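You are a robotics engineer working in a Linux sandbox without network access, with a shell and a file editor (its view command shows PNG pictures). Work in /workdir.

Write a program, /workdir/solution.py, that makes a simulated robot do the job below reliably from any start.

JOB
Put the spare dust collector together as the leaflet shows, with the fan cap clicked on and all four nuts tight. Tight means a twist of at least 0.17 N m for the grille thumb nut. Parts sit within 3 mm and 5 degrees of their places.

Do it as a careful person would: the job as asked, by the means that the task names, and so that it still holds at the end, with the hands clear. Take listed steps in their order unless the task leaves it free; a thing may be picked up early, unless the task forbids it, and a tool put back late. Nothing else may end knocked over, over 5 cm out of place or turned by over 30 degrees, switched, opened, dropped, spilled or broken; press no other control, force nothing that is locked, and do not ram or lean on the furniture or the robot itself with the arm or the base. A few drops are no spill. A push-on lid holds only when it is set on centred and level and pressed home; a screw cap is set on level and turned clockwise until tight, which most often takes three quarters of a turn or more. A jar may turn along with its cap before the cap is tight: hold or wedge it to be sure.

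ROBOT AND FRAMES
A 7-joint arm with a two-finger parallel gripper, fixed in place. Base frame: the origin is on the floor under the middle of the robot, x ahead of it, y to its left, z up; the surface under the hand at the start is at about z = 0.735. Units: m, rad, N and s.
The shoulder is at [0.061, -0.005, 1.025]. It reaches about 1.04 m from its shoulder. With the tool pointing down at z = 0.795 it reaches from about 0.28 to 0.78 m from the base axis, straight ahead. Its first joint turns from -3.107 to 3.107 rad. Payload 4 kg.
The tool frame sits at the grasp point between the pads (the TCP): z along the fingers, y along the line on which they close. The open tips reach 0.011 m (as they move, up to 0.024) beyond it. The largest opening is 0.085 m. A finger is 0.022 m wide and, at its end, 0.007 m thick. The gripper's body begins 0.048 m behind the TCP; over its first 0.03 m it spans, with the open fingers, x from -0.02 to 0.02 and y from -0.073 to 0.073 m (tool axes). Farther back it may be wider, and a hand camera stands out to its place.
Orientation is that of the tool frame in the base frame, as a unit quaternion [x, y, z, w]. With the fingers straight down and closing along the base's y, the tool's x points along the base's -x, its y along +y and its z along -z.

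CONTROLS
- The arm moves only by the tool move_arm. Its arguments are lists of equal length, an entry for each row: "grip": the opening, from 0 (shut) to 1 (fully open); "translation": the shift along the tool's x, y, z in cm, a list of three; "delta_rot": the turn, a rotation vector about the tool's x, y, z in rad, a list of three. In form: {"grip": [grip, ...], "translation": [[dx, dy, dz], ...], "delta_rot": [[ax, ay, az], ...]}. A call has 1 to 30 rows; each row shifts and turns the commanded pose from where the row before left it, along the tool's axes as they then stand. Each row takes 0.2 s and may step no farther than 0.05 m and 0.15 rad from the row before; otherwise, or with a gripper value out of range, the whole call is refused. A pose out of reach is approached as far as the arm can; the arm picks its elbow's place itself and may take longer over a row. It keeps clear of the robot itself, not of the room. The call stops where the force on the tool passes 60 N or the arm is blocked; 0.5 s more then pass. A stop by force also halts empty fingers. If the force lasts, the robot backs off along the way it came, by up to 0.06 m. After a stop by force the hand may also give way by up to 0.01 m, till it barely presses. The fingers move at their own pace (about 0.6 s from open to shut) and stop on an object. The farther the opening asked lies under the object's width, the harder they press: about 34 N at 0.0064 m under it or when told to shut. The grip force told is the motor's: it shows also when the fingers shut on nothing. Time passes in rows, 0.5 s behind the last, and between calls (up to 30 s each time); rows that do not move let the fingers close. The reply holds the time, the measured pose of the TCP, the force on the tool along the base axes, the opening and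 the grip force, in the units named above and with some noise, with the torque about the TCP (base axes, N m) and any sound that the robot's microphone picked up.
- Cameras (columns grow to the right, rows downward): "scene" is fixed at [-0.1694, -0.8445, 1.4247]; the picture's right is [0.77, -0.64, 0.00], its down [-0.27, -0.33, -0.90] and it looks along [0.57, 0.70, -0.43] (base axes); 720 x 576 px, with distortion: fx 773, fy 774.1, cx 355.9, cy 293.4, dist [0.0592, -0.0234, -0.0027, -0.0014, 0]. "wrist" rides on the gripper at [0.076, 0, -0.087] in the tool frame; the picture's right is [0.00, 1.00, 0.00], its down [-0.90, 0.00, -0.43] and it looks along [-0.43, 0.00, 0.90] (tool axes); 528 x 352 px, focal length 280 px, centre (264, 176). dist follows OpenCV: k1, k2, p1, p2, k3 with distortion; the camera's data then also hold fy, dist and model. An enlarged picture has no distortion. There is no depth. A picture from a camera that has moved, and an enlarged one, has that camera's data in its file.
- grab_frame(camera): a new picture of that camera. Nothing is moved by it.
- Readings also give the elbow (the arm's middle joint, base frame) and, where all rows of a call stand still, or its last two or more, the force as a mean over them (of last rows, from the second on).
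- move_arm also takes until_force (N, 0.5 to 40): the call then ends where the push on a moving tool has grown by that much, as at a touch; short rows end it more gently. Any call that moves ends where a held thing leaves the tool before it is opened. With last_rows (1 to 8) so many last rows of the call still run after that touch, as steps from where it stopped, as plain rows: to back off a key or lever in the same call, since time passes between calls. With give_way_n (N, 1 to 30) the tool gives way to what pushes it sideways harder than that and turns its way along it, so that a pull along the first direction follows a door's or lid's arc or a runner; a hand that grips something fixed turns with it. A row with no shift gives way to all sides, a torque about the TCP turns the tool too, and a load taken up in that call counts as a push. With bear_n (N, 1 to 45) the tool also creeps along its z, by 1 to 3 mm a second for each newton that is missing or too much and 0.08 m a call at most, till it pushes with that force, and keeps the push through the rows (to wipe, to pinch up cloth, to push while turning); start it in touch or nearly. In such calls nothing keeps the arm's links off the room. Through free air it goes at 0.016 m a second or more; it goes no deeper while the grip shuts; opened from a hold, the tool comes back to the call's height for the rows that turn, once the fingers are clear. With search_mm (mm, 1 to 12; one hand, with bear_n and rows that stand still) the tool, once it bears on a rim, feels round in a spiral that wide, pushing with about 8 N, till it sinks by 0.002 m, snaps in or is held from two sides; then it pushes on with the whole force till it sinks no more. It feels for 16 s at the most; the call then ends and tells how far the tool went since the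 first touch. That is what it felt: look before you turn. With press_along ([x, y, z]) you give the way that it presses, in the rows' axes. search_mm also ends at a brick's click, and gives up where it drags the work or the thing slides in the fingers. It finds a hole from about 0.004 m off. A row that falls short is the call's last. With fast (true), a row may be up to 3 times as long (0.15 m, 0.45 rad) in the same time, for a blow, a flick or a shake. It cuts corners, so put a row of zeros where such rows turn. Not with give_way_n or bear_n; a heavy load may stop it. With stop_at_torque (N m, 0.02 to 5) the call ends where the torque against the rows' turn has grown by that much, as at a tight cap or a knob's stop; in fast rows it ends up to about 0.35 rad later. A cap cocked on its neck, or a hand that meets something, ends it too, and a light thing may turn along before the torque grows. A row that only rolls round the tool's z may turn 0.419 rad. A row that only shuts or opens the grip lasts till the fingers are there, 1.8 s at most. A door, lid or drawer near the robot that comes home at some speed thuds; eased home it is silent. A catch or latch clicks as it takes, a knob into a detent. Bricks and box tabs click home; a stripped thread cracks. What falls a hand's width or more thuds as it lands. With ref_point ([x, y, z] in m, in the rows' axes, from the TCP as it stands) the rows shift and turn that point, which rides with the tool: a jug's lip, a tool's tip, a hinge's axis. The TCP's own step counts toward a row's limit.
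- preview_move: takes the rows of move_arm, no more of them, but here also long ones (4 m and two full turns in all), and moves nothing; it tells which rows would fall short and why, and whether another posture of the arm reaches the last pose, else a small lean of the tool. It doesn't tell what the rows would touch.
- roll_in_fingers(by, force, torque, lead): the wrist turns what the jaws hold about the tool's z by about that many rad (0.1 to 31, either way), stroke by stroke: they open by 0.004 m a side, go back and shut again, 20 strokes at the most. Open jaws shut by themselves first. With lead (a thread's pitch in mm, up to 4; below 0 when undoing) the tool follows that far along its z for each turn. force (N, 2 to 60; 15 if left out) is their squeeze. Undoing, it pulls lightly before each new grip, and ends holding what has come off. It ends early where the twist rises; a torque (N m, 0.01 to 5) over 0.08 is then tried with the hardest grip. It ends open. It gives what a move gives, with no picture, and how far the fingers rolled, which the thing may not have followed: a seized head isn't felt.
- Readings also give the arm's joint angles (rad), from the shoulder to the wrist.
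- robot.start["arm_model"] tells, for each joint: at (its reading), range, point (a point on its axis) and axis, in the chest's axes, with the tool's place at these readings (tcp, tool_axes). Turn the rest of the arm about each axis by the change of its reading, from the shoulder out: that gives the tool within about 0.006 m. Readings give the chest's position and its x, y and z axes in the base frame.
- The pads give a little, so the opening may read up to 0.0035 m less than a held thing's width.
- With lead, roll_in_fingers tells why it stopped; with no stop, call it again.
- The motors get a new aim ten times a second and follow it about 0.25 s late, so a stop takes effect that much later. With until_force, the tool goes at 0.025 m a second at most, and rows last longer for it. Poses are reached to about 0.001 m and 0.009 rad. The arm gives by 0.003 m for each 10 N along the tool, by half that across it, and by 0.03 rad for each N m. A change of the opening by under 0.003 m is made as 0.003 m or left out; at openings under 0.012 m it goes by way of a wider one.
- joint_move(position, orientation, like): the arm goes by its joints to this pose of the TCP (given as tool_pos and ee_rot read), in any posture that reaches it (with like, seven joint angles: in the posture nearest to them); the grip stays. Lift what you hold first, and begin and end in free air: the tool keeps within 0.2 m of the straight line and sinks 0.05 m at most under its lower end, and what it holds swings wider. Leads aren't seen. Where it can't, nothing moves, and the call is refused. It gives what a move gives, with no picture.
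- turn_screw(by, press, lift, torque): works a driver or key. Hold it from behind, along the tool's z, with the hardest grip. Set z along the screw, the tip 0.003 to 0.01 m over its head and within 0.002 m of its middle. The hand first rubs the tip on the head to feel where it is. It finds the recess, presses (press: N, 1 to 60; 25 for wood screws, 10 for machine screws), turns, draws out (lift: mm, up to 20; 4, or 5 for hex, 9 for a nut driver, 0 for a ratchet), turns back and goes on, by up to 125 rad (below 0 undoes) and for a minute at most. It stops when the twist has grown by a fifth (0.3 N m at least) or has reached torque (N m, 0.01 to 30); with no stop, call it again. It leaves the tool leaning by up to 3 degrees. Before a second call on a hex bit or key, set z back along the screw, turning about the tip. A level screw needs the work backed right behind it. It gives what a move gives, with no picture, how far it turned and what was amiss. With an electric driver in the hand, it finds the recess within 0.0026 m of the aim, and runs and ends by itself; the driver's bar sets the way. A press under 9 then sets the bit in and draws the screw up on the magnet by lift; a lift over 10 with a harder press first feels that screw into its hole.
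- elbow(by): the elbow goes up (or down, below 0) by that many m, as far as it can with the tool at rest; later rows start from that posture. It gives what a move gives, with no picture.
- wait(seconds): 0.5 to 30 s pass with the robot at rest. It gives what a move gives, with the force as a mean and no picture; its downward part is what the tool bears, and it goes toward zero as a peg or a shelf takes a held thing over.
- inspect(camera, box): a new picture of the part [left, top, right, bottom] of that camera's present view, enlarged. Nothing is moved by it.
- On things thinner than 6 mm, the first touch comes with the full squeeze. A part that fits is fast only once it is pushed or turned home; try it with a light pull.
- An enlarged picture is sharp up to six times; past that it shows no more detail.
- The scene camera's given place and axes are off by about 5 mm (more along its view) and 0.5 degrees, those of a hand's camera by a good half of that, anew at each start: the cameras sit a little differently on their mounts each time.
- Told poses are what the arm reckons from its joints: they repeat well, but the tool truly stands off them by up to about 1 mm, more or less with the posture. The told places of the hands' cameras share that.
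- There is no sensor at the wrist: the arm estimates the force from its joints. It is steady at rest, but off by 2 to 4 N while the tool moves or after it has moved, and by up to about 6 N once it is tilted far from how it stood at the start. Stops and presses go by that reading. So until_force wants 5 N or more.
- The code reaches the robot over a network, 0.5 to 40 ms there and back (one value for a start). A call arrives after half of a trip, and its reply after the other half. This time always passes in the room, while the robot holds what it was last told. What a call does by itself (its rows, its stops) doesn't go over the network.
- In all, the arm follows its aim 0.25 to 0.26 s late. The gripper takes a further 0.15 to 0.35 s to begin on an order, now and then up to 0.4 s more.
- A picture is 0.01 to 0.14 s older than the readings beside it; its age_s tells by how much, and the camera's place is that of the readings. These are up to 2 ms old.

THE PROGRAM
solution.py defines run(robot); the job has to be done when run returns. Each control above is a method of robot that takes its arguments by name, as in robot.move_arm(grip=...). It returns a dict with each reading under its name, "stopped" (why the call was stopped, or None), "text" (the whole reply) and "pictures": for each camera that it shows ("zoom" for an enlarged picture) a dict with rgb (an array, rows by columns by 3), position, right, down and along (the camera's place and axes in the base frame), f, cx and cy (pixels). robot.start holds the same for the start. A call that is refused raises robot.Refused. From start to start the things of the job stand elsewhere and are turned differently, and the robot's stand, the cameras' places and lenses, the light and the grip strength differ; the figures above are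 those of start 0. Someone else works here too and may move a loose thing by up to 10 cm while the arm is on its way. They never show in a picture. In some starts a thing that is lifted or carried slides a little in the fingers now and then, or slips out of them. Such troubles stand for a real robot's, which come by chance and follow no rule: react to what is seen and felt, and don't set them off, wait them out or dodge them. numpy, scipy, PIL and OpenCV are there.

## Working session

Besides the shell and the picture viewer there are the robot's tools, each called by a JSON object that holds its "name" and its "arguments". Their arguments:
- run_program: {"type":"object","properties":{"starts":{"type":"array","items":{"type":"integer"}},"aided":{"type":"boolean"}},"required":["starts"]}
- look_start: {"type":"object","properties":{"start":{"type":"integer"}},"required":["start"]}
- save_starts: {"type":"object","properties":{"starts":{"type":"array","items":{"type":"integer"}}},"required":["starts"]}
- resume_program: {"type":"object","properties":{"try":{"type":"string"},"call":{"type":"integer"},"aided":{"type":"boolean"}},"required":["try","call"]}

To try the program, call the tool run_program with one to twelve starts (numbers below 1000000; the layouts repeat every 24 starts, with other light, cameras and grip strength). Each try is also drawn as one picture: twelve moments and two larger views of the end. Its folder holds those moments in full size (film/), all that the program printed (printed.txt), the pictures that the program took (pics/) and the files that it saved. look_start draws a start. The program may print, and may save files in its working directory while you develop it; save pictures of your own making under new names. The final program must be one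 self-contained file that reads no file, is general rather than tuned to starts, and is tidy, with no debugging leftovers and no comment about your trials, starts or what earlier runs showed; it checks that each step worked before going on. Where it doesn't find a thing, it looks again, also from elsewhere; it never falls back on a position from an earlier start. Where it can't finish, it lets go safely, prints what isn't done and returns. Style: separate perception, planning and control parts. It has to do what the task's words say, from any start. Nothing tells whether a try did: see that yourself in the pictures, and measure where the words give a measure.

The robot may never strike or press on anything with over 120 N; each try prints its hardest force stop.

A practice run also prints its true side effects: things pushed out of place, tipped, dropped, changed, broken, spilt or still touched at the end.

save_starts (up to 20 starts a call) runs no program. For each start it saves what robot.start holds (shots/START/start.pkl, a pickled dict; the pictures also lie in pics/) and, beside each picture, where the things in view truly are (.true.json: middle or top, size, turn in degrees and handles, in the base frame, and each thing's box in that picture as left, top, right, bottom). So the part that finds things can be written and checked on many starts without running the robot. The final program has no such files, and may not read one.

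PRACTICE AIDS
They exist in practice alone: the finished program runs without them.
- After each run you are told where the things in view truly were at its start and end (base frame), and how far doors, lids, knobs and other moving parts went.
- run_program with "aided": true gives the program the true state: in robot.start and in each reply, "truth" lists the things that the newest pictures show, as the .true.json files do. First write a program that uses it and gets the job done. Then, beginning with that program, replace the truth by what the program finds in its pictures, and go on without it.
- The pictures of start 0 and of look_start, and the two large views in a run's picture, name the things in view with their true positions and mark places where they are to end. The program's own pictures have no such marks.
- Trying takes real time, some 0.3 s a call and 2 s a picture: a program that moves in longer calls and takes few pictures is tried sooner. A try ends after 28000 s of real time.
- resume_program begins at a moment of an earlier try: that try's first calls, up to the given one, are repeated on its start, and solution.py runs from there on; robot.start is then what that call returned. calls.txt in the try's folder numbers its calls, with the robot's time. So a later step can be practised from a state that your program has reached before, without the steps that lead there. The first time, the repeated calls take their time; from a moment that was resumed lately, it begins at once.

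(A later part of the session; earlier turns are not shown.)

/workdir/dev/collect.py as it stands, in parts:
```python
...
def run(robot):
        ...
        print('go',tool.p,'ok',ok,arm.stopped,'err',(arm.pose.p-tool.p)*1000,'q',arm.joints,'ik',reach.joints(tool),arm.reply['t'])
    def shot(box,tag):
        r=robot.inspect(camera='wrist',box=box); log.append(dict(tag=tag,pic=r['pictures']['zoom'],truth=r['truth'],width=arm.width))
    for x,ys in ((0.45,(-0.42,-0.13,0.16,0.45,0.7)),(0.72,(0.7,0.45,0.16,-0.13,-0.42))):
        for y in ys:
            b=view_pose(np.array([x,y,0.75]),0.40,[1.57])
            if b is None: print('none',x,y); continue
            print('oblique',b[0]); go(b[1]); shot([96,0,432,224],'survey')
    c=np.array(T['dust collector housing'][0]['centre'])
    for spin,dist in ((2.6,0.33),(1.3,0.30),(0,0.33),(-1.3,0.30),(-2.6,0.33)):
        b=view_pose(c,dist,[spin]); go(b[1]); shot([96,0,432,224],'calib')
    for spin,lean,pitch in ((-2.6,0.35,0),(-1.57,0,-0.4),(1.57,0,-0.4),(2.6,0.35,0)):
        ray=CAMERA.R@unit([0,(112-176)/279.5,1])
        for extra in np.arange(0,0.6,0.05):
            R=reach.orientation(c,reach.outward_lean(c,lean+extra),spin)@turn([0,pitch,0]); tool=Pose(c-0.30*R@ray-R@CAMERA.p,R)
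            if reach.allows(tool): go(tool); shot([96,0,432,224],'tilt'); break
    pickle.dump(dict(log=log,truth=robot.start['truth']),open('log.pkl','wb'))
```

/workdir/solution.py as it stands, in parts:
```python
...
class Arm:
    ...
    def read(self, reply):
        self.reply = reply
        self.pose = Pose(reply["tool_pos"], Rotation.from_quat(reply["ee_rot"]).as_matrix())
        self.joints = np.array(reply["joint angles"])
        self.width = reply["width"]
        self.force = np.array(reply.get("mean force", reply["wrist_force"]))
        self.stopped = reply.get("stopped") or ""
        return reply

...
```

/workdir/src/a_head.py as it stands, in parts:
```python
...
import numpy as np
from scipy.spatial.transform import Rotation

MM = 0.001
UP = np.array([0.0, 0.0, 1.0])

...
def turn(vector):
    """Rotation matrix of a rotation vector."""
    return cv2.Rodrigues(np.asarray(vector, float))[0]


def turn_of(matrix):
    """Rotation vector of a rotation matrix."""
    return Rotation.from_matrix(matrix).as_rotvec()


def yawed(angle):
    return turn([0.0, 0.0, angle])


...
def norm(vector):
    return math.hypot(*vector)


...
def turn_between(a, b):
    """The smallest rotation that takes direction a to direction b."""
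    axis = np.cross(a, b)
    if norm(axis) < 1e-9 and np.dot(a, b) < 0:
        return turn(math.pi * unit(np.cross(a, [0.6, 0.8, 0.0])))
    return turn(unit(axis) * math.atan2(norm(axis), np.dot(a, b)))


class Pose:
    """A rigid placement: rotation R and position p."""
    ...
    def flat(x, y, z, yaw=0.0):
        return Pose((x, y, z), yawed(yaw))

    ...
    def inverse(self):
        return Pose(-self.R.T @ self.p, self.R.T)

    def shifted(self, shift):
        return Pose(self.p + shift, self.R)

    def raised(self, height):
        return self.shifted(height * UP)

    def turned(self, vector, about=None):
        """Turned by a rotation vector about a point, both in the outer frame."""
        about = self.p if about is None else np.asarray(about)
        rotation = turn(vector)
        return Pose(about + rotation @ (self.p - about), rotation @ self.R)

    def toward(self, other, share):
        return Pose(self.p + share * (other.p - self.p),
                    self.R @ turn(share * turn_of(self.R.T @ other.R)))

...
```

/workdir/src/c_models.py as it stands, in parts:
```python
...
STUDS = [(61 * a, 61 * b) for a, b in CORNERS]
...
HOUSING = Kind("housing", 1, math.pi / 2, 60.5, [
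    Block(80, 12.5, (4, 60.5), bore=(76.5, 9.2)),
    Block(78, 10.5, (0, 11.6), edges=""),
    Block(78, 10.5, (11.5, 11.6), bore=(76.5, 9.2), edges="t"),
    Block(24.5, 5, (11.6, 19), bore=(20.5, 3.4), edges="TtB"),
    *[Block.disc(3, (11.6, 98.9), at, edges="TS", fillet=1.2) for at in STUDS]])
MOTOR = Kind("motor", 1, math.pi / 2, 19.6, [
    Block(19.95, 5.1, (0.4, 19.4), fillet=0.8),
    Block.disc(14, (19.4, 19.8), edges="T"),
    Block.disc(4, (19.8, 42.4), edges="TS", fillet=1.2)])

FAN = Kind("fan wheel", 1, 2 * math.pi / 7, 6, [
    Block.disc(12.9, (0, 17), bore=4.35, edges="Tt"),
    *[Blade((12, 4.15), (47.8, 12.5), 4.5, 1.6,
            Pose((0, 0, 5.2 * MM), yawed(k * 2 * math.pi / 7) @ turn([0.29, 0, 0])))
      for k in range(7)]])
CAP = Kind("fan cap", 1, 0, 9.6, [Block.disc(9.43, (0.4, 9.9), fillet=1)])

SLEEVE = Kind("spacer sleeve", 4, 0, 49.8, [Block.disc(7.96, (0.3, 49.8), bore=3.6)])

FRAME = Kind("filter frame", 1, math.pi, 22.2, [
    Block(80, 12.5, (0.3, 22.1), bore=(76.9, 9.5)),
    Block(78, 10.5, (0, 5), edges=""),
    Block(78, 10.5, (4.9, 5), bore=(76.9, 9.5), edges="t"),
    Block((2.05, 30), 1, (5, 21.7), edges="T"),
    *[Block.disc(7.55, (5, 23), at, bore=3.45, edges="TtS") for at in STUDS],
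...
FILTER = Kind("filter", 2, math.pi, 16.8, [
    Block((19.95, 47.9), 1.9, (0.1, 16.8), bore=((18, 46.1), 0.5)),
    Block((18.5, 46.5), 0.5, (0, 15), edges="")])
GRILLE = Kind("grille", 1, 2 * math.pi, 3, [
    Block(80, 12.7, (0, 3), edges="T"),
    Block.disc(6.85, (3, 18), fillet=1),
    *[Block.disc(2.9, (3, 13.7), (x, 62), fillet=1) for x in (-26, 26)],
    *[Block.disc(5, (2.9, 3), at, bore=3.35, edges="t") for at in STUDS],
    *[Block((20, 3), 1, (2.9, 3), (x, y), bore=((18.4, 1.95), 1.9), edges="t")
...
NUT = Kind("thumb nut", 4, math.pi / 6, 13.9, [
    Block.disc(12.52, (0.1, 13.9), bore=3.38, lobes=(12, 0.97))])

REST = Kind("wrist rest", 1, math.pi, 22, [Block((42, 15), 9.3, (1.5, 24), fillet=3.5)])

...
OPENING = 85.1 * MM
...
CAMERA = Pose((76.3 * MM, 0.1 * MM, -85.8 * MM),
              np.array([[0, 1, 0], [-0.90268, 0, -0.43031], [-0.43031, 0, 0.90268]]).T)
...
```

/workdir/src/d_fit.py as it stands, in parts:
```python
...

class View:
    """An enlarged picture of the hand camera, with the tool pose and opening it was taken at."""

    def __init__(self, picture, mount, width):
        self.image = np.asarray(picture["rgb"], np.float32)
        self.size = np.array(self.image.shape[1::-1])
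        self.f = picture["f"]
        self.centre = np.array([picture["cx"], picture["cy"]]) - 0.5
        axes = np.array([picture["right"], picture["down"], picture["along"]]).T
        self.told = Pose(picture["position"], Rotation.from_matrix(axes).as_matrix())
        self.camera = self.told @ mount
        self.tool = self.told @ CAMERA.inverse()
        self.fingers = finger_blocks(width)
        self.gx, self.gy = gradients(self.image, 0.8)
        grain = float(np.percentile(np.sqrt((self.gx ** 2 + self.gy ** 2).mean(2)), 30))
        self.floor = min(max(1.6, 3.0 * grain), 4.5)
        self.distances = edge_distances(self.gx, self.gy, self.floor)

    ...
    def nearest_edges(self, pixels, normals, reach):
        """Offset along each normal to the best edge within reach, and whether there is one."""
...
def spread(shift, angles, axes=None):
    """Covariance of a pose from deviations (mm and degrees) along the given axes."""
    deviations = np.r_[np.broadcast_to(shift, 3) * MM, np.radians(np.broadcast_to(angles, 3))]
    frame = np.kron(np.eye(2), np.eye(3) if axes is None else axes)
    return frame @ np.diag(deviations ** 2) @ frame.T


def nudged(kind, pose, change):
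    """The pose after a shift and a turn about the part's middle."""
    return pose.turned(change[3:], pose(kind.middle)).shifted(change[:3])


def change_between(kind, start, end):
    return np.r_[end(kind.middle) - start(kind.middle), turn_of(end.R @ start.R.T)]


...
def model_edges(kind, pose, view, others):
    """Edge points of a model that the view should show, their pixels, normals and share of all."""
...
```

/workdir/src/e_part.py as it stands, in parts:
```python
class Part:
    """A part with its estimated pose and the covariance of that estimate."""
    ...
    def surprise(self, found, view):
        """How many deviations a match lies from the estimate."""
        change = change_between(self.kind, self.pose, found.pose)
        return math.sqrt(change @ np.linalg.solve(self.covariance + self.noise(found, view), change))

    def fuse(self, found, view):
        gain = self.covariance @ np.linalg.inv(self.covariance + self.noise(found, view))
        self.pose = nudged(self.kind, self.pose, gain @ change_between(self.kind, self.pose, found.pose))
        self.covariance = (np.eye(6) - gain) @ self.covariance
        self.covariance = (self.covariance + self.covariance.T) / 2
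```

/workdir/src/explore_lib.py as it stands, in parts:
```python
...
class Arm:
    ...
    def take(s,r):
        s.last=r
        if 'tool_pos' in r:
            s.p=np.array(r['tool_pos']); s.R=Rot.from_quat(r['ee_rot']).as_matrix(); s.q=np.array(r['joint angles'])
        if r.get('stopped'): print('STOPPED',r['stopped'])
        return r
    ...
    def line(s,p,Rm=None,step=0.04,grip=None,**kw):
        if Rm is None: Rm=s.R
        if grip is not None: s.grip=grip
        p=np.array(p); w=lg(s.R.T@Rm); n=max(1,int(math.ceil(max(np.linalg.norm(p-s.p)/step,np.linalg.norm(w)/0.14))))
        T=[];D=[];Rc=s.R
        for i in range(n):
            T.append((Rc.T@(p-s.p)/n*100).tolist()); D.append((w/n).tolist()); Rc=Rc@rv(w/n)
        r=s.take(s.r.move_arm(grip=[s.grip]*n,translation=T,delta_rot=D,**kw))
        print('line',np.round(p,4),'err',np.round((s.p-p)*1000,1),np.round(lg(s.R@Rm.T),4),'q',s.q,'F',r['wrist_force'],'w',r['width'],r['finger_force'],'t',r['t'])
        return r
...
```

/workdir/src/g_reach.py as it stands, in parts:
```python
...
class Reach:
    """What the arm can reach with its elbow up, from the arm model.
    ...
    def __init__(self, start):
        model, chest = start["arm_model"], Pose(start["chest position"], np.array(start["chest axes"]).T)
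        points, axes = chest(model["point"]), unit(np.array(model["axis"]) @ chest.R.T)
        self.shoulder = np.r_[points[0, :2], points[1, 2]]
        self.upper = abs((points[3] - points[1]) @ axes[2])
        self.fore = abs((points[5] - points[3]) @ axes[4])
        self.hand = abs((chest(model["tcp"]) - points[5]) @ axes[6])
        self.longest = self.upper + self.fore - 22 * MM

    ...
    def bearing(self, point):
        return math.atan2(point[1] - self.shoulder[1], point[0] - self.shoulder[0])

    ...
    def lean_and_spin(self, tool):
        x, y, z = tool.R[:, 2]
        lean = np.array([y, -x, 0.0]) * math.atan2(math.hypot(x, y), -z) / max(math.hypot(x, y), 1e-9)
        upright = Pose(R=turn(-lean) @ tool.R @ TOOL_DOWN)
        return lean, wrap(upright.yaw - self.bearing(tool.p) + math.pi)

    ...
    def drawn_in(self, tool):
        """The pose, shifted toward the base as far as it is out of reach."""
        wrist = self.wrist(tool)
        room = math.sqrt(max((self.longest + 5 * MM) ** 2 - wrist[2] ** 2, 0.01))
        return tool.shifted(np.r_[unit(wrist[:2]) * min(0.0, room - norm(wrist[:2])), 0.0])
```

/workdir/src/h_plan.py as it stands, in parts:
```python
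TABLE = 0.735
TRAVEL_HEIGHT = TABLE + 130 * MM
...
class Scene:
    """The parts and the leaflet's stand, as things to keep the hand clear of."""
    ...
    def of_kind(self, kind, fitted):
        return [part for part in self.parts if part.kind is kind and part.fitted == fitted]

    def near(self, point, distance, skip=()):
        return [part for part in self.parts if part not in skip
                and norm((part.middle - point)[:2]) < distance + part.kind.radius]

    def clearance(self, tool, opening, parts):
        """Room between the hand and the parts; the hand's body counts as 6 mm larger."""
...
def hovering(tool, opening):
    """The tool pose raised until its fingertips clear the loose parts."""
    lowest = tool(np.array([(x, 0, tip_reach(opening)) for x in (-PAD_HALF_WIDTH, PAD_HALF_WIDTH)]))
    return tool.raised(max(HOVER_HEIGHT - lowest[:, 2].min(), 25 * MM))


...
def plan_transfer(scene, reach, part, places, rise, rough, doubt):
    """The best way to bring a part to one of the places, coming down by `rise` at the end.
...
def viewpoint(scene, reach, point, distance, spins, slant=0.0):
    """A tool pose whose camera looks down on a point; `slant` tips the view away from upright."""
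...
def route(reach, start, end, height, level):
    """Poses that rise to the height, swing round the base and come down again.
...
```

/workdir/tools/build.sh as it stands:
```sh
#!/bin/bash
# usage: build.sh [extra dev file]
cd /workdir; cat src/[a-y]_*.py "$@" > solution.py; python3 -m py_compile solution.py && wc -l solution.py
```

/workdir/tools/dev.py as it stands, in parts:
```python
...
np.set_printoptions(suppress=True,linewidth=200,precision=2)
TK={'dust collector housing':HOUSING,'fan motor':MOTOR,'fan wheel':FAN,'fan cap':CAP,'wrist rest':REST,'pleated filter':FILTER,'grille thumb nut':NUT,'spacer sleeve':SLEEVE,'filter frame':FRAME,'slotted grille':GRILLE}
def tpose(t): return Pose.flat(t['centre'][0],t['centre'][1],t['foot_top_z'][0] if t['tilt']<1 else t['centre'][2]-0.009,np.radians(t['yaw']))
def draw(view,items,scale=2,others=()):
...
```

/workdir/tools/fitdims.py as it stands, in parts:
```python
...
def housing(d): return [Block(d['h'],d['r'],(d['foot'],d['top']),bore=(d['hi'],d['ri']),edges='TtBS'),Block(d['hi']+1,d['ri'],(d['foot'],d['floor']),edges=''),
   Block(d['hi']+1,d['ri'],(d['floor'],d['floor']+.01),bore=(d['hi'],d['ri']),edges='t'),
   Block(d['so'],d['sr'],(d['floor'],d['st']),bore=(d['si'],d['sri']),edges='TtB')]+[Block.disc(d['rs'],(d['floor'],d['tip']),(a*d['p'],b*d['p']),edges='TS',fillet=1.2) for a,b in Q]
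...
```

```bash
cd /workdir && python3 - <<'EOF'
p='/workdir/src/d_fit.py'
s=open(p).read()
s=s.replace('''    def __init__(self, picture, mount, width):
''','''    def __init__(self, picture, mount, width, seat=CAMERA):
''')
s=s.replace('''        axes = np.array([picture["right"], picture["down"], picture["along"]]).T
        self.told = Pose(picture["position"], Rotation.from_matrix(axes).as_matrix())
        self.camera = self.told @ mount
        self.tool = self.told @ CAMERA.inverse()
''','''        self.told = camera_pose(picture)
        self.camera = self.told @ mount
        self.tool = self.told @ seat.inverse()
''')
s=s.replace('''class View:
    """An enlarged picture of the hand camera, with the tool pose and opening it was taken at."""
''','''def camera_pose(picture):
    axes = np.array([picture["right"], picture["down"], picture["along"]]).T
    return Pose(picture["position"], Rotation.from_matrix(axes).as_matrix())


class View:
    """An enlarged picture of the hand camera, with the tool pose and opening it was taken at.

    `seat` is the told place of the camera on the tool and `mount` its true offset from there.
    """
''')
open(p,'w').write(s)
EOF
cat >> src/e_part.py <<'EOF'


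def calibrate(housing, sightings):
    """The camera's offset on its mount and the housing's pose, from views and their matches."""
    seen = [(view.told, view.camera.inverse() @ found.pose,
             np.linalg.cholesky(np.linalg.inv(found.covariance + spread(0.25, 0.04))).T)
            for view, found in sightings]

    def poses(values):
        return Pose(values[:3], turn(values[3:6])), nudged(HOUSING, housing, values[6:])

    def residuals(values):
        mount, pose = poses(values)
        misfits = [weight @ change_between(HOUSING, pose, told @ mount @ local)
                   for told, local, weight in seen]
        return np.r_[np.concatenate(misfits), values[:3] / (4 * MM), values[3:6] / 0.006,
                     (pose.p[2] - TABLE) / (0.4 * MM), pose.R[:2, 2] / 0.002]

    return poses(least_squares(residuals, np.zeros(12), x_scale=1e-3, loss="soft_l1", f_scale=2).x)
EOF
sed -i 's/^from scipy.spatial.transform import Rotation/from scipy.optimize import least_squares\nfrom scipy.spatial.transform import Rotation/' src/a_head.py
sed -i 's/^UP = np.array(\[0.0, 0.0, 1.0\])/UP = np.array([0.0, 0.0, 1.0])\nTABLE = 0.735/' src/a_head.py
sed -i '/^TABLE = 0.735$/d' src/h_plan.py
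cat > src/k_arm.py <<'EOF'


# =============================================================================
# Control
# =============================================================================

class Setback(Exception):
    """A step went wrong in a way that trying it anew may mend."""


class Arm:
    """Moves the tool along poses of the base frame and keeps the latest readings."""

    def __init__(self, robot):
        self.robot = robot
        self.reach = Reach(robot.start)
        self.lens = robot.start["pictures"]["wrist"]
        self.seat, self.mount, self.pictures = CAMERA, Pose(), 0
        self.opening = OPENING
        self.read(robot.start)
        self.aim = self.pose

    def read(self, reply):
        self.text = reply["text"]
        self.pose = Pose(reply["tool_pos"], Rotation.from_quat(reply["ee_rot"]).as_matrix())
        self.joints = np.array(reply["joint angles"])
        self.width = reply["width"]
        self.force = np.array(reply.get("mean force", reply["wrist_force"]))
        self.moment = np.array(reply["moment"])
        self.stopped = reply.get("stopped") or ""

    def rows(self, poses, **options):
        """One call that runs through the poses. Returns whether it ran to its end."""
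        shifts, turns, last = [], [], self.aim
        for pose in poses:
            shifts.append((last.R.T @ (pose.p - last.p) * 100).tolist())
            turns.append(turn_of(last.R.T @ pose.R).tolist())
            last = pose
        grip = float(np.clip(self.opening / OPENING, 0, 1))
        self.read(self.robot.move_arm(grip=[grip] * len(poses), translation=shifts,
                                      delta_rot=turns, **options))
        if self.stopped or "bear_n" in options or "give_way_n" in options:
            self.aim = self.pose
        elif options or norm(self.pose.p - last.p) > 3 * MM or last is self.aim:
            self.aim = last
        else:
            # Rows add to a commanded pose that is never told: keep the record of it from drifting.
            self.aim = last.toward(self.pose, 0.25)
        return not self.stopped

    def follow(self, corners, step=30 * MM, swing=0.13, **options):
        """Go through the poses in rows of at most that step and swing."""
        poses, last = [], self.aim
        for corner in corners:
            count = max(1, math.ceil(norm(corner.p - last.p) / step - 1e-6),
                        math.ceil(norm(turn_of(last.R.T @ corner.R)) / swing - 1e-6))
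            poses += [last.toward(corner, (k + 1) / count) for k in range(count)]
            last = corner
        return all(self.rows(poses[k:k + 30], **options) for k in range(0, len(poses), 30))

    def travel(self, tool, height=TRAVEL_HEIGHT, level=False):
        """Go to a pose by way of a height for the TCP."""
        if not self.follow(route(self.reach, self.aim, tool, height, level), 48 * MM, 0.148):
            raise Setback("the arm was stopped on its way")

    def rest(self, rows=2, **options):
        return self.rows([self.aim] * rows, **options)

    def set_opening(self, opening):
        self.opening = min(max(opening, 0.0), OPENING)
        self.rest(1)

    def order(self, name, **arguments):
        """One of the robot's own routines, after which the tool is held where it stands."""
        self.read(getattr(self.robot, name)(**arguments))
        self.aim = self.pose

    def picture(self, points=None, margin=0.0):
        """An enlarged picture that holds the points, or the widest one clear of the fingers."""
        size = np.array(self.lens["rgb"].shape[1::-1])
        middle, width = size * (0.5, 0.32), 0.636 * size[0]
        if points is not None:
            local = (self.pose @ self.seat @ self.mount).inverse()(points)
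            scale = self.lens["f"] / np.maximum(local[:, 2:], 0.02)
            pixels = (self.lens["cx"], self.lens["cy"]) + scale * local[:, :2]
            low = np.clip((pixels - margin * scale).min(0), 0, size)
            high = np.clip((pixels + margin * scale).max(0), 0, size)
            middle, width = (low + high) / 2, max(((high - low) / size).max(), 1 / 6) * size[0]
        extent = size * min(6 * math.ceil(width / 6), size[0]) // size[0]
        corner = np.clip(middle - extent / 2, 0, size - extent).astype(int)
        reply = self.robot.inspect(camera="wrist", box=np.r_[corner, corner + extent].tolist())
        self.read(reply)
        picture = reply["pictures"]["zoom"]
        self.pictures += 1
        self.seat = self.seat.toward(self.pose.inverse() @ camera_pose(picture), 1 / (self.pictures + 2))
        return View(picture, self.mount, self.width, self.seat)
EOF
cat > src/m_hand.py <<'EOF'


class Observer:
    """Brings the hand camera to things and keeps the scene's estimates up to date."""

    def __init__(self, arm, scene):
        self.arm, self.reach, self.scene = arm, arm.reach, scene

    def match(self, part, view, search):
        others = [(other.kind, other.pose) for other in self.scene.near(part.middle, 0.13, [part])]
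        return match(part.kind, view, part.pose, search, others)

    def sight(self, part, search, margin=8 * MM):
        """Take a picture of a part from where the camera is and lay its model on it."""
        view = self.arm.picture(part.pose(part.kind.skin), margin)
        return self.match(part, view, search), view

    def look_at(self, point, distance, spins=None, slant=0.0):
        spin = self.reach.lean_and_spin(self.arm.aim)[1]
        spins = sorted((0.0, -1.3, 1.3, -2.3, 2.3), key=lambda s: abs(s - spin)) if spins is None else spins
        tool = viewpoint(self.scene, self.reach, point, distance, spins, slant)
        if tool is not None:
            self.arm.travel(tool, TRAVEL_HEIGHT + 30 * MM)
        return tool is not None

    def calibrate(self, housing):
        """Find the camera's offset on its mount from views all round the housing."""
        sightings = []
        side = math.copysign(1, self.reach.lean_and_spin(self.arm.aim)[1])
        for spin, slant in ((2.3, 0.5), (1.5, 0.0), (0.0, 0.0), (-1.5, 0.0), (-2.3, 0.5)):
            if self.look_at(housing.middle, 0.30, [side * spin], slant):
                found, view = self.sight(housing, spread(5, 1.5), 15 * MM)
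                found = match(HOUSING, view, found.pose, spread(2, 1))
                if found.support > 0.6:
                    sightings.append((view, found))
        if len(sightings) < 3:
            raise Setback("the housing does not show well enough")
        self.arm.mount, housing.pose = calibrate(housing.pose, sightings)
        return sightings

    def follow_assembly(self, base, views):
        """Measure a fitted part anew and move all that is assembled along with it."""
        before, base.covariance = base.pose, spread((3, 3, 0.5), (0.15, 0.15, 2))
        seen = False
        for view in views:
            found = self.match(base, view, spread((3, 3, 1.5), (0.5, 0.5, 2)))
            if found.support > 0.55 and found.share > 0.05:
                base.fuse(found, view)
                seen = True
        motion = base.pose @ before.inverse()
        for part in self.scene.parts:
            if part.fitted and part is not base:
                part.carry(motion)
        return seen


class Hand:
    """Takes parts, carries them and sets them down."""

    def __init__(self, arm, scene, observer):
        self.arm, self.reach, self.scene, self.observer = arm, arm.reach, scene, observer
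        self.held = self.grasp = self.anchor = None

    def sync(self, tool):
        self.held.carry(tool @ self.anchor.inverse())
        self.anchor = tool

    def tool_for(self, place):
        """The tool pose that puts the held part at a place."""
        return place @ self.held.pose.inverse() @ self.anchor

    def approach(self, part, grasp):
        """Come over a part and measure it from right above."""
        tool = hovering(part.pose @ grasp.tool, grasp.opening)
        camera = tool(CAMERA.p)
        above = self.reach.drawn_in(tool.shifted(0.7 * (part.middle - camera) * (1, 1, 0)))
        if self.scene.clearance(above, grasp.opening, self.scene.near(above.p, 0.15)) < 10 * MM:
            above = above.raised(TRAVEL_HEIGHT + 25 * MM - above.p[2])
        self.arm.opening = grasp.opening
        self.arm.travel(above, TRAVEL_HEIGHT + 25 * MM)
        found, view = self.observer.sight(part, spread((3, 3, 2.5), (1.5, 1.5, 4)))
        if found.support < 0.6:
            raise Setback(f"the {part.kind.name} is not where it was")
        part.fuse(found, view)

    def take(self, part, grasp):
        self.approach(part, grasp)
        tool = part.pose @ grasp.tool
        over = hovering(tool, grasp.opening)
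        self.arm.travel(over, max(over.p[2], self.arm.aim.p[2]))
        if not self.arm.follow([tool], 5 * MM, until_force=7):
            self.arm.follow([over])
            raise Setback(f"the fingers met something beside the {part.kind.name}")
        found, view = self.observer.sight(part, spread(2, 2))
        if found.support < 0.45:
            self.arm.follow([over])
            raise Setback(f"the {part.kind.name} is not between the fingers")
        part.fuse(found, view)
        self.arm.set_opening(grasp.grip.width - grasp.grip.squeeze)
        self.held, self.grasp, self.anchor = part, grasp, view.tool
        self.centre_held()
        self.arm.follow([self.arm.aim.raised(20 * MM)], 8 * MM)
        self.check_held()

    def centre_held(self):
        """The pads have pushed the part to their middle and squared it up."""
        part, tool, grip = self.held, self.anchor, self.grasp.grip
        pinch = part.pose(np.r_[grip.at, grip.floor + 4 * MM])
        across = part.pose.R @ self.grasp.square.R[:, 1]
        part.pose = part.pose.turned(turn_of(turn_between(across, tool.R[:, 1])), pinch)
        part.pose = part.pose.shifted(tool.R[:, 1] * ((tool.p - pinch) @ tool.R[:, 1]))
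        loose = 1 + 20 * abs(self.grasp.skew)
        part.covariance = part.covariance + loose ** 2 * spread((0.25, 0.4, 0.25), (0.4, 0.6, 0.6), tool.R)

    def check_held(self):
        """Look at the part in the fingers and take note of how it sits there."""
        part = self.held
        self.sync(self.arm.pose)
        view = self.arm.picture(part.pose(part.kind.skin), 8 * MM)
        self.sync(view.tool)
        slide = spread((2.5, 0.7, 3.5), (1.5, 5, 2), view.tool.R)
        found = self.observer.match(part, view, part.covariance + slide)
        if found.support < 0.45 or self.arm.width < self.grasp.grip.width - 5 * MM:
            raise Setback(f"the {part.kind.name} has left the fingers")
        if part.surprise(found, view) > 3.5:
            part.covariance = part.covariance + slide
        part.fuse(found, view)

    def carry(self, place):
        """Bring the held part over the other things to a place."""
        below = self.anchor.p[2] - self.held.pose(self.held.kind.skin)[:, 2].min()
        self.arm.travel(self.tool_for(place), TRAVEL_HEIGHT + below, level=True)
        self.sync(self.arm.pose)

    def lower(self, place, marks, force=7):
        """Go down to a place, slowly past the marked heights. Returns the height that is left."""
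        target = self.tool_for(place)
        height, poses = self.arm.aim.p[2] - target.p[2], []
        while height > -1.5 * MM:
            slow = any(-4 * MM < height - mark < 7 * MM for mark in marks)
            height = max(height - (1.5 if slow else 5) * MM, -1.5 * MM)
            poses.append(target.raised(height))
        self.arm.follow(poses, until_force=force)
        self.sync(self.arm.pose)
        return self.arm.pose.p[2] - target.p[2]

    def let_go(self):
        self.arm.set_opening(self.grasp.grip.width + 6 * MM)
        self.held = None
        self.arm.follow([self.reach.drawn_in(self.arm.aim.raised(k * 10 * MM)) for k in (1, 2, 4, 6)])
EOF
cat > dev/debug.py <<'EOF'


# ---- dev only ----
import pickle, time, functools
np.set_printoptions(suppress=True, linewidth=200, precision=2)
TK={'dust collector housing':HOUSING,'fan motor':MOTOR,'fan wheel':FAN,'fan cap':CAP,'wrist rest':REST,'pleated filter':FILTER,'grille thumb nut':NUT,'spacer sleeve':SLEEVE,'filter frame':FRAME,'slotted grille':GRILLE}
def tpose(t): return Pose.flat(t['centre'][0],t['centre'][1],t['foot_top_z'][0] if t['tilt']<1 else t['centre'][2]-0.009,np.radians(t['yaw']))
DEV={'n':0,'pic':0,'truth':None,'t':0}
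def fmt(p): return f'[{p.p[0]*1000:.1f} {p.p[1]*1000:.1f} {(p.p[2]-TABLE)*1000:.1f} y{math.degrees(p.yaw):.1f} t{math.degrees(p.tilt):.1f}]'
def say(*a): print(f'#{DEV["n"]} t{DEV["t"]:.0f}',*a,flush=True)
_read=Arm.read
def read(self,reply):
    _read(self,reply); DEV['t']=reply['t']; DEV['reply']=reply
    if reply is not self.robot.start: DEV['n']+=1
    if 'truth' in reply and reply.get('pictures'): DEV['truth']=reply['truth']
    extra=[l for l in self.text.split('\n') if l.split(':')[0] not in('t','tool_pos','ee_rot','wrist_force','moment','width','finger_force','joint angles','elbow','chest position','chest axes','mean force',"joints allow a turn about the tool's z of")]
    if extra and not reply.get('pictures'): say('   TEXT',' / '.join(extra)[:400],'F',self.force,'w',round(self.width*1000,1))
Arm.read=read
_picture=Arm.picture
def picture(self,*a,**k):
    v=_picture(self,*a,**k); DEV['pic']+=1; v.n=DEV['n']
    pickle.dump(dict(pic=DEV['reply']['pictures']['zoom'],mount=(self.mount.p,self.mount.R),seat=(self.seat.p,self.seat.R),width=self.width,truth=DEV['reply'].get('truth')),open(f'v{v.n:03d}.pkl','wb'))
    return v
Arm.picture=picture
_omatch=Observer.match
def omatch(self,part,view,search):
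    f=_omatch(self,part,view,search)
    c=change_between(part.kind,part.pose,f.pose)
    say(f'  match v{view.n} {part.kind.name}: sup {f.support:.2f} share {f.share:.2f} d',c[:3]*1000,np.degrees(c[3:]),'surprise %.1f'%(part.surprise(f,view) if f.covariance is not None else -1),fmt(f.pose))
    im=np.ascontiguousarray(view.image[...,::-1].astype(np.uint8))
    others=[(o.kind,o.pose) for o in self.scene.near(part.middle,0.13,[part])]
    P,px,n,sh=model_edges(part.kind,f.pose,view,others)
    if len(P):
        off,g=view.nearest_edges(px,n,3.0)
        for p,gg,o in zip(px,g,off): cv2.circle(im,tuple(np.round(p*8).astype(int)),7,(0,200,0) if gg and abs(o)<1.8 else (0,0,255),-1,cv2.LINE_AA,3)
    cv2.putText(im,f'{view.n} {part.kind.name} {f.support:.2f}',(4,14),0,0.5,(255,0,255),1,cv2.LINE_AA)
    cv2.imwrite(f'm{view.n:03d}_{part.kind.name.split()[-1]}.jpg',im)
    pickle.dump(dict(kind=part.kind.name,guess=(part.pose.p,part.pose.R),search=search,found=(f.pose.p,f.pose.R),others=[(k.name,p.p,p.R) for k,p in others]),open(f'm{view.n:03d}_{part.kind.name.split()[-1]}.pkl','wb'))
    return f
Observer.match=omatch
def traced(cls,name,show=None):
    fn=getattr(cls,name)
    @functools.wraps(fn)
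    def w(self,*a,**k):
        try: r=fn(self,*a,**k)
        except Setback as e:
            say(f'{name} SETBACK',e); raise
        say(name,show(self,r,*a,**k) if show else '')
        return r
    setattr(cls,name,w)
traced(Hand,'take',lambda s,r,part,g:f'{part.kind.name} pitch {math.degrees(g.pitch):.0f} skew {math.degrees(g.skew):.0f} at {g.grip.at*1000} w {s.arm.width*1000:.1f} ff {DEV["reply"]["finger_force"]} in-hand offset {(g.square@s.anchor.inverse()@part.pose).p*1000} {np.degrees(turn_of((g.square@s.anchor.inverse()@part.pose).R))} q {s.arm.joints}')
traced(Hand,'lower',lambda s,r,place,*a,**k:f'left {r*1000:.1f} F {s.arm.force} lateral {(s.held.pose.p-place.p)[:2]*1000}')
EOF
cat > dev/phys1.py <<'EOF'

def symmetric(kind, seat):
    n = 12 if kind.period < 1 else int(round(2 * math.pi / kind.period))
    return [seat @ Pose(R=yawed(2 * math.pi * k / n)) for k in range(n)]

def run(robot):
    arm=Arm(robot); scene=Scene(); obs=Observer(arm,scene); hand=Hand(arm,scene,obs); reach=arm.reach
    scene.parts=[Part(TK[t['name']],tpose(t),spread((1,1,2.5),(1.5,1.5,2))) for t in robot.start['truth']]
    H=scene.of_kind(HOUSING,False)[0]; H.fitted=True
    obs.calibrate(H); say('mount',arm.mount.p*1000,turn_of(arm.mount.R)*1000,fmt(H.pose),'seat',arm.seat.p*1000)
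    def fit(kind,base,at,entry,rise,short=0,after=None):
        part=scene.of_kind(kind,False)[0]
        seat=base.pose@Pose(np.array(at)*MM)
        T=plan_transfer(scene,reach,part,symmetric(kind,seat.raised(short*MM)),(rise-short)*MM,False,lambda t,g:0)
        if T is None:
            spot=Pose(np.r_[reach.shoulder[:2]+0.33*yawed(reach.bearing(H.pose.p))[:2,0],TABLE])
            T=plan_transfer(scene,reach,part,symmetric(CAP,spot),0.06,True,lambda t,g:0)
            hand.take(part,T.grasp); hand.carry(T.place.raised(0.02)); hand.check_held(); hand.lower(T.place,[0]); hand.let_go()
            part.covariance=spread(2,3)
            T=plan_transfer(scene,reach,part,symmetric(kind,seat.raised(short*MM)),(rise-short)*MM,False,lambda t,g:0)
        local=base.pose.inverse()@T.place
        hand.take(part,T.grasp)
        hand.carry((base.pose@local).raised((rise-short)*MM))
        hand.check_held()
        views=[]
        if kind in (FRAME,GRILLE):
            a=arm.aim
            for side in (-1,1):
                arm.follow([a.shifted(side*0.055*a.R[:,1])]); hand.sync(arm.pose)
                obs.follow_assembly(base,[arm.picture(base.pose(base.kind.skin),5*MM)])
                say('base',fmt(base.pose))
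        else:
            obs.follow_assembly(base,[arm.picture(base.pose(base.kind.skin),5*MM)])
        place=base.pose@local
        arm.follow([hand.tool_for(place.raised((rise-short)*MM))]); arm.follow([hand.tool_for(place.raised((entry+6-short)*MM))])
        left=hand.lower(place,[(entry-short)*MM,0])
        hand.check_held()
        if after: after(part,place)
        hand.let_go()
        part.pose=place.raised(-short*MM); part.fitted=True; part.covariance=spread(0.5,0.5)
        obs.sight(part,spread((1.5,1.5,3),2))
        say('TRUTH',[(t['name'][-6:],t['centre'],t['foot_top_z'],t['tilt']) for t in DEV['truth'] if TK[t['name']] is kind and norm(t['centre']-part.middle)<0.03])
        return part
    def press(part,place):
        for f in (15,30,45):
            if not arm.follow([hand.tool_for(place.raised(-f*0.3*MM-2*MM))],1*MM,until_force=min(f,40)): pass
            hand.sync(arm.pose); say('press',f,(part.pose.p-place.p)*1000,arm.force)
            if 'click' in arm.text: break
    motor=fit(MOTOR,H,(0,0,11.5),7.5,30)
    fan=fit(FAN,motor,(0,0,20),23,40)
    cap=fit(CAP,motor,(0,0,37),6,25,after=press)
    for a,b in STUDS: fit(SLEEVE,H,(a,b,11.5),87.5,100,15.5)
    frame=fit(FRAME,H,(0,0,61.5),37.5,50)
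    for x in (-36,36): fit(FILTER,frame,(x,0,5),5,45)
    grille=fit(GRILLE,frame,(0,0,23),14.5,27)
    rest=fit(REST,grille,(0,62,3),10.7,25)
    nut=fit(NUT,grille,(61,61,3),11.5,24)
EOF
tools/build.sh dev/debug.py dev/phys1.py
```

```text
1281 solution.py
```

{"name": "run_program", "arguments": {"starts": [19], "aided": true}}

```text
start 19: the program crashed; ended at 2 s after 2 calls; force stops 0; side effects: none; picture: runs/009_start19/film.png
truly, at the start (base frame, m): dust collector housing middle [0.623, 0.065, 0.784], turned 2.0 degrees; fan motor middle [0.383, 0.267, 0.757], turned -81.0 degrees; fan wheel middle [0.639, 0.284, 0.747], turned -56.0 degrees; spacer sleeve middle [0.709, -0.134, 0.764], turned 167.0 degrees; spacer sleeve middle [0.769, -0.237, 0.764], turned 39.0 degrees; spacer sleeve middle [0.735, -0.052, 0.76], turned -99.0 degrees; spacer sleeve middle [0.636, -0.223, 0.764], turned 59.0 degrees; filter frame middle [0.695, 0.448, 0.75], turned -90.0 degrees; pleated filter middle [0.419, 0.374, 0.743], turned 4.0 degrees; pleated filter middle [0.553, -0.365, 0.747], turned 0.0 degrees; slotted grille middle [0.695, -0.348, 0.756], turned -90.0 degrees; wrist rest middle [0.763, 0.282, 0.751], turned -90.0 degrees; fan cap middle [0.517, 0.23, 0.744], turned -50.0 degrees; grille thumb nut middle [0.576, -0.203, 0.746], turned -89.0 degrees; grille thumb nut middle [0.546, -0.086, 0.742], turned 57.0 degrees; grille thumb nut middle [0.44, -0.339, 0.742], turned -147.0 degrees
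truly, at the end (base frame, m): dust collector housing middle [0.623, 0.065, 0.784], turned 2.0 degrees; fan motor middle [0.383, 0.267, 0.757], turned -81.0 degrees; fan wheel middle [0.639, 0.284, 0.747], turned -56.0 degrees; spacer sleeve middle [0.709, -0.134, 0.764], turned 167.0 degrees; spacer sleeve middle [0.769, -0.237, 0.764], turned 39.0 degrees; spacer sleeve middle [0.735, -0.052, 0.76], turned -99.0 degrees; spacer sleeve middle [0.636, -0.223, 0.764], turned 59.0 degrees; filter frame middle [0.695, 0.448, 0.75], turned -90.0 degrees; pleated filter middle [0.419, 0.374, 0.743], turned 4.0 degrees; pleated filter middle [0.553, -0.365, 0.747], turned 0.0 degrees; slotted grille middle [0.695, -0.348, 0.756], turned -90.0 degrees; wrist rest middle [0.763, 0.282, 0.751], turned -90.0 degrees; fan cap middle [0.517, 0.23, 0.744], turned -50.0 degrees; grille thumb nut middle [0.576, -0.203, 0.746], turned -89.0 degrees; grille thumb nut middle [0.546, -0.086, 0.742], turned 57.0 degrees; grille thumb nut middle [0.44, -0.339, 0.742], turned -147.0 degrees
Traceback (most recent call last):
  File "solution.py", line 1234, in run
    obs.calibrate(H); say('mount',arm.mount.p*1000,turn_of(arm.mount.R)*1000,fmt(H.pose),'seat',arm.seat.p*1000)
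    ~~~~~~~~~~~~~^^^
  File "solution.py", line 1054, in calibrate
    found, view = self.sight(housing, spread(5, 1.5), 15 * MM)
                  ~~~~~~~~~~^^^^^^^^^^^^^^^^^^^^^^^^^^^^^^^^^^
  File "solution.py", line 1037, in sight
    view = self.arm.picture(part.pose(part.kind.skin), margin)
  File "solution.py", line 1193, in picture
    v=_picture(self,*a,**k); DEV['pic']+=1; v.n=DEV['n']
  File "solution.py", line 1018, in picture
    self.read(reply)
    ~~~~~~~~~^^^^^^^
  File "solution.py", line 1185, in read
    _read(self,reply); DEV['t']=reply['t']; DEV['reply']=reply
    ~~~~~^^^^^^^^^^^^
  File "solution.py", line 951, in read
    self.pose = Pose(reply["tool_pos"], Rotation.from_quat(reply["ee_rot"]).as_matrix())
                     ~~~~~^^^^^^^^^^^^
KeyError: 'tool_pos'
```

```bash
cd /workdir && python3 - <<'EOF'
p='/workdir/src/k_arm.py'
s=open(p).read()
s=s.replace('''        reply = self.robot.inspect(camera="wrist", box=np.r_[corner, corner + extent].tolist())
        self.read(reply)
        picture = reply["pictures"]["zoom"]
''','''        box = np.r_[corner, corner + extent].tolist()
        picture = self.robot.inspect(camera="wrist", box=box)["pictures"]["zoom"]
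''')
open(p,'w').write(s)
p='/workdir/dev/debug.py'
s=open(p).read()
s=s.replace('''    if reply is not self.robot.start: DEV['n']+=1
    if 'truth' in reply and reply.get('pictures'): DEV['truth']=reply['truth']
''','')
s=s.replace('''DEV['pic']+=1; v.n=DEV['n']
    pickle.dump(dict(pic=DEV['reply']['pictures']['zoom'],''','''DEV['pic']+=1; v.n=DEV['n']
    pickle.dump(dict(pic=DEV['last']['pictures']['zoom'],''').replace("truth=DEV['reply'].get('truth')","truth=DEV['last'].get('truth')")
s+='''
class Spy:
    def __init__(self,robot): self._r=robot; self.start=robot.start; self.Refused=robot.Refused
    def __getattr__(self,name):
        fn=getattr(self._r,name)
        def w(**k):
            DEV['n']+=1; r=fn(**k); DEV['last']=r
            if r.get('pictures') and 'truth' in r: DEV['truth']=r['truth']
            return r
        return w
_init=Arm.__init__
Arm.__init__=lambda self,robot:_init(self,Spy(robot))
'''
open(p,'w').write(s)
EOF
tools/build.sh dev/debug.py dev/phys1.py
```

```text
1290 solution.py
```

{"name": "run_program", "arguments": {"starts": [19], "aided": true}}

```text
start 19: the program crashed; ended at 41 s after 30 calls; force stops 0; side effects: none; picture: runs/010_start19/film.png
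truly, at the start (base frame, m): dust collector housing middle [0.623, 0.065, 0.784], turned 2.0 degrees; fan motor middle [0.383, 0.267, 0.757], turned -81.0 degrees; fan wheel middle [0.639, 0.284, 0.747], turned -56.0 degrees; spacer sleeve middle [0.709, -0.134, 0.764], turned 167.0 degrees; spacer sleeve middle [0.769, -0.237, 0.764], turned 39.0 degrees; spacer sleeve middle [0.735, -0.052, 0.76], turned -99.0 degrees; spacer sleeve middle [0.636, -0.223, 0.764], turned 59.0 degrees; filter frame middle [0.695, 0.448, 0.75], turned -90.0 degrees; pleated filter middle [0.419, 0.374, 0.743], turned 4.0 degrees; pleated filter middle [0.553, -0.365, 0.747], turned 0.0 degrees; slotted grille middle [0.695, -0.348, 0.756], turned -90.0 degrees; wrist rest middle [0.763, 0.282, 0.751], turned -90.0 degrees; fan cap middle [0.517, 0.23, 0.744], turned -50.0 degrees; grille thumb nut middle [0.576, -0.203, 0.746], turned -89.0 degrees; grille thumb nut middle [0.546, -0.086, 0.742], turned 57.0 degrees; grille thumb nut middle [0.44, -0.339, 0.742], turned -147.0 degrees
truly, at the end (base frame, m): dust collector housing middle [0.623, 0.065, 0.784], turned 2.0 degrees; fan motor middle [0.624, 0.065, 0.768], turned -88.0 degrees; fan wheel middle [0.594, 0.289, 0.747], turned -57.0 degrees; spacer sleeve middle [0.709, -0.134, 0.764], turned 167.0 degrees; spacer sleeve middle [0.769, -0.237, 0.764], turned 39.0 degrees; spacer sleeve middle [0.636, -0.223, 0.764], turned 59.0 degrees; filter frame middle [0.695, 0.448, 0.75], turned -90.0 degrees; pleated filter middle [0.419, 0.374, 0.743], turned 4.0 degrees; pleated filter middle [0.553, -0.365, 0.747], turned 0.0 degrees; slotted grille middle [0.695, -0.348, 0.756], turned -90.0 degrees; wrist rest middle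 [0.763, 0.282, 0.751], turned -90.0 degrees; fan cap middle [0.517, 0.23, 0.744], turned -50.0 degrees; grille thumb nut middle [0.576, -0.203, 0.746], turned -89.0 degrees; grille thumb nut middle [0.546, -0.086, 0.742], turned 57.0 degrees; grille thumb nut middle [0.44, -0.339, 0.742], turned -147.0 degrees; grille thumb nut middle [0.548, -0.267, 0.746], turned 16.0 degrees
34 -4.81  0.48] [-0.31 -0.03  0.43] surprise 5.3 [625.4 59.9 0.5 y2.4 t0.3]
#10 t16   match v10 housing: sup 0.81 share 0.95 d [-1.79 -4.49 -2.19] [-0.13  0.02  0.44] surprise 4.8 [621.2 60.4 -2.2 y2.4 t0.1]
#10 t16 mount [1.39 3.9  1.68] [-3.66 -1.66  0.62] [623.5 65.3 -0.2 y2.4 t0.1] seat [ 76.37   0.04 -85.78]
#12 t21   match v12 motor: sup 0.97 share 1.00 d [-0.29  0.15  0.74] [ 0.08 -0.42  0.35] surprise 0.5 [382.9 267.2 0.7 y-80.6 t0.4]
#15 t25   match v15 motor: sup 0.93 share 1.00 d [-0.06 -0.23 -0.29] [0.05 0.77 0.03] surprise 1.5 [382.5 267.0 0.4 y-80.6 t0.4]
#18 t28   match v18 motor: sup 0.95 share 0.83 d [ 0.07 -0.14 -0.12] [-0.02  0.34  0.23] surprise 0.6 [383.0 266.5 20.3 y-80.4 t0.3]
#18 t28 take motor pitch 0 skew 0 at [0. 0.] w 40.1 ff 29.8 in-hand offset [ 0.12 -0.47  0.13] [-0.42  0.02  0.13] q [ 0.61  0.64 -0.12  1.94  0.14  0.56 -0.66]
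#20 t31   match v20 motor: sup 0.96 share 0.83 d [ 0.03 -0.02  0.04] [-0.01  0.19  0.13] surprise 0.3 [624.1 65.6 41.4 y-87.2 t0.3]
#21 t31   match v21 housing: sup 0.87 share 0.55 d [ 0.17 -0.05  0.32] [-0.04  0.11  0.02] surprise 0.8 [623.6 65.2 0.2 y2.4 t0.1]
#24 t36 lower left -0.2 F [-0.6 -0.5  3.4] lateral [0.37 0.28]
#25 t36   match v25 motor: sup 0.93 share 0.68 d [ 0.05 -0.03  0.08] [-0.03  0.03 -0.31] surprise 0.5 [623.7 65.4 11.6 y-88.1 t0.2]
#28 t38   match v28 motor: sup 0.97 share 0.87 d [ 0.48  0.22 -0.33] [-0.01 -0.15 -0.18] surprise 1.2 [624.1 65.4 11.3 y-87.8 t0.2]
#28 t38 TRUTH [(' motor', [0.624, 0.065, 0.768], [0.746, 0.789], 0)]
#30 t41   match v30 fan wheel: sup 0.08 share 0.94 d [-0.95 -3.11  2.33] [0.11 0.38 0.93] surprise 3.4 [638.0 280.9 6.3 y-55.1 t0.4]
#30 t41 take SETBACK the fan wheel is not where it was
Traceback (most recent call last):
  File "solution.py", line 1283, in run
    fan=fit(FAN,motor,(0,0,20),23,40)
  File "solution.py", line 1255, in fit
    hand.take(part,T.grasp)
    ~~~~~~~~~^^^^^^^^^^^^^^
  File "solution.py", line 1214, in w
    try: r=fn(self,*a,**k)
           ~~^^^^^^^^^^^^^
  File "solution.py", line 1108, in take
    self.approach(part, grasp)
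    ~~~~~~~~~~~~~^^^^^^^^^^^^^
  File "solution.py", line 1104, in approach
    raise Setback(f"the {part.kind.name} is not where it was")
<run_path>.Setback: the fan wheel is not where it was
```

```bash
cd /workdir && python3 - <<'EOF'
p='/workdir/dev/debug.py'
s=open(p).read()
s=s.replace('''def say(*a): print(f'#{DEV["n"]} t{DEV["t"]:.0f}',*a,flush=True)''','''LOG=open('log.txt','w'); T0=time.time()
def say(*a): print(f'#{DEV["n"]} t{DEV["t"]:.0f} r{time.time()-T0:.0f}',*a,file=LOG,flush=True)''')
open(p,'w').write(s)
p='/workdir/dev/phys1.py'
s=open(p).read()
s=s.replace('''    def fit(kind,base,at,entry,rise,short=0,after=None):
''','''    def fit(kind,*a,**k):
        for _ in range(3):
            try: return fit1(kind,*a,**k)
            except Setback as e:
                part=scene.of_kind(kind,False)[0]; hand.held=None; arm.set_opening(0.05); obs.look_at(part.middle,0.35); arm.picture()
                c=[t for t in DEV['truth'] if TK[t['name']] is kind and not any(norm(t['centre']-o.middle)<0.008 for o in scene.of_kind(kind,True)+scene.of_kind(kind,False)[1:])]
                t=min(c,key=lambda t:norm(t['centre']-part.middle)); say('RELOCATE',t); part.pose=tpose(t); part.covariance=spread((1,1,2.5),(1.5,1.5,2))
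        raise RuntimeError
    def fit1(kind,base,at,entry,rise,short=0,after=None):
''')
open(p,'w').write(s)
EOF
tools/build.sh dev/debug.py dev/phys1.py
```

```text
1299 solution.py
```

{"name": "run_program", "arguments": {"starts": [19], "aided": true}}

```text
start 19: the program ran to its end; ended at 330 s after 266 calls; force stops 0; side effects: none; picture: runs/011_start19/film.png
truly, at the start (base frame, m): dust collector housing middle [0.623, 0.065, 0.784], turned 2.0 degrees; fan motor middle [0.383, 0.267, 0.757], turned -81.0 degrees; fan wheel middle [0.639, 0.284, 0.747], turned -56.0 degrees; spacer sleeve middle [0.709, -0.134, 0.764], turned 167.0 degrees; spacer sleeve middle [0.769, -0.237, 0.764], turned 39.0 degrees; spacer sleeve middle [0.735, -0.052, 0.76], turned -99.0 degrees; spacer sleeve middle [0.636, -0.223, 0.764], turned 59.0 degrees; filter frame middle [0.695, 0.448, 0.75], turned -90.0 degrees; pleated filter middle [0.419, 0.374, 0.743], turned 4.0 degrees; pleated filter middle [0.553, -0.365, 0.747], turned 0.0 degrees; slotted grille middle [0.695, -0.348, 0.756], turned -90.0 degrees; wrist rest middle [0.763, 0.282, 0.751], turned -90.0 degrees; fan cap middle [0.517, 0.23, 0.744], turned -50.0 degrees; grille thumb nut middle [0.576, -0.203, 0.746], turned -89.0 degrees; grille thumb nut middle [0.546, -0.086, 0.742], turned 57.0 degrees; grille thumb nut middle [0.44, -0.339, 0.742], turned -147.0 degrees
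truly, at the end (base frame, m): dust collector housing middle [0.623, 0.065, 0.784], turned 2.0 degrees; filter frame middle [0.623, 0.065, 0.807], turned 2.0 degrees; pleated filter middle [0.587, 0.063, 0.809], turned 2.0 degrees; pleated filter middle [0.659, 0.066, 0.809], turned -178.0 degrees; slotted grille middle [0.623, 0.064, 0.828], turned 2.0 degrees; wrist rest middle [0.621, 0.126, 0.834], turned -178.0 degrees; grille thumb nut middle [0.682, 0.128, 0.835], turned -57.0 degrees; grille thumb nut middle [0.546, -0.086, 0.742], turned 57.0 degrees; grille thumb nut middle [0.44, -0.339, 0.742], turned -147.0 degrees; grille thumb nut middle [0.548, -0.267, 0.746], turned 16.0 degrees; dust collector leaflet middle [0.918, 0.051, 0.868], turned -89.0 degrees; fan parts tray middle [0.645, 0.381, 0.739], turned -90.0 degrees; grille parts tray middle [0.645, -0.28, 0.741], turned -90.0 degrees
```

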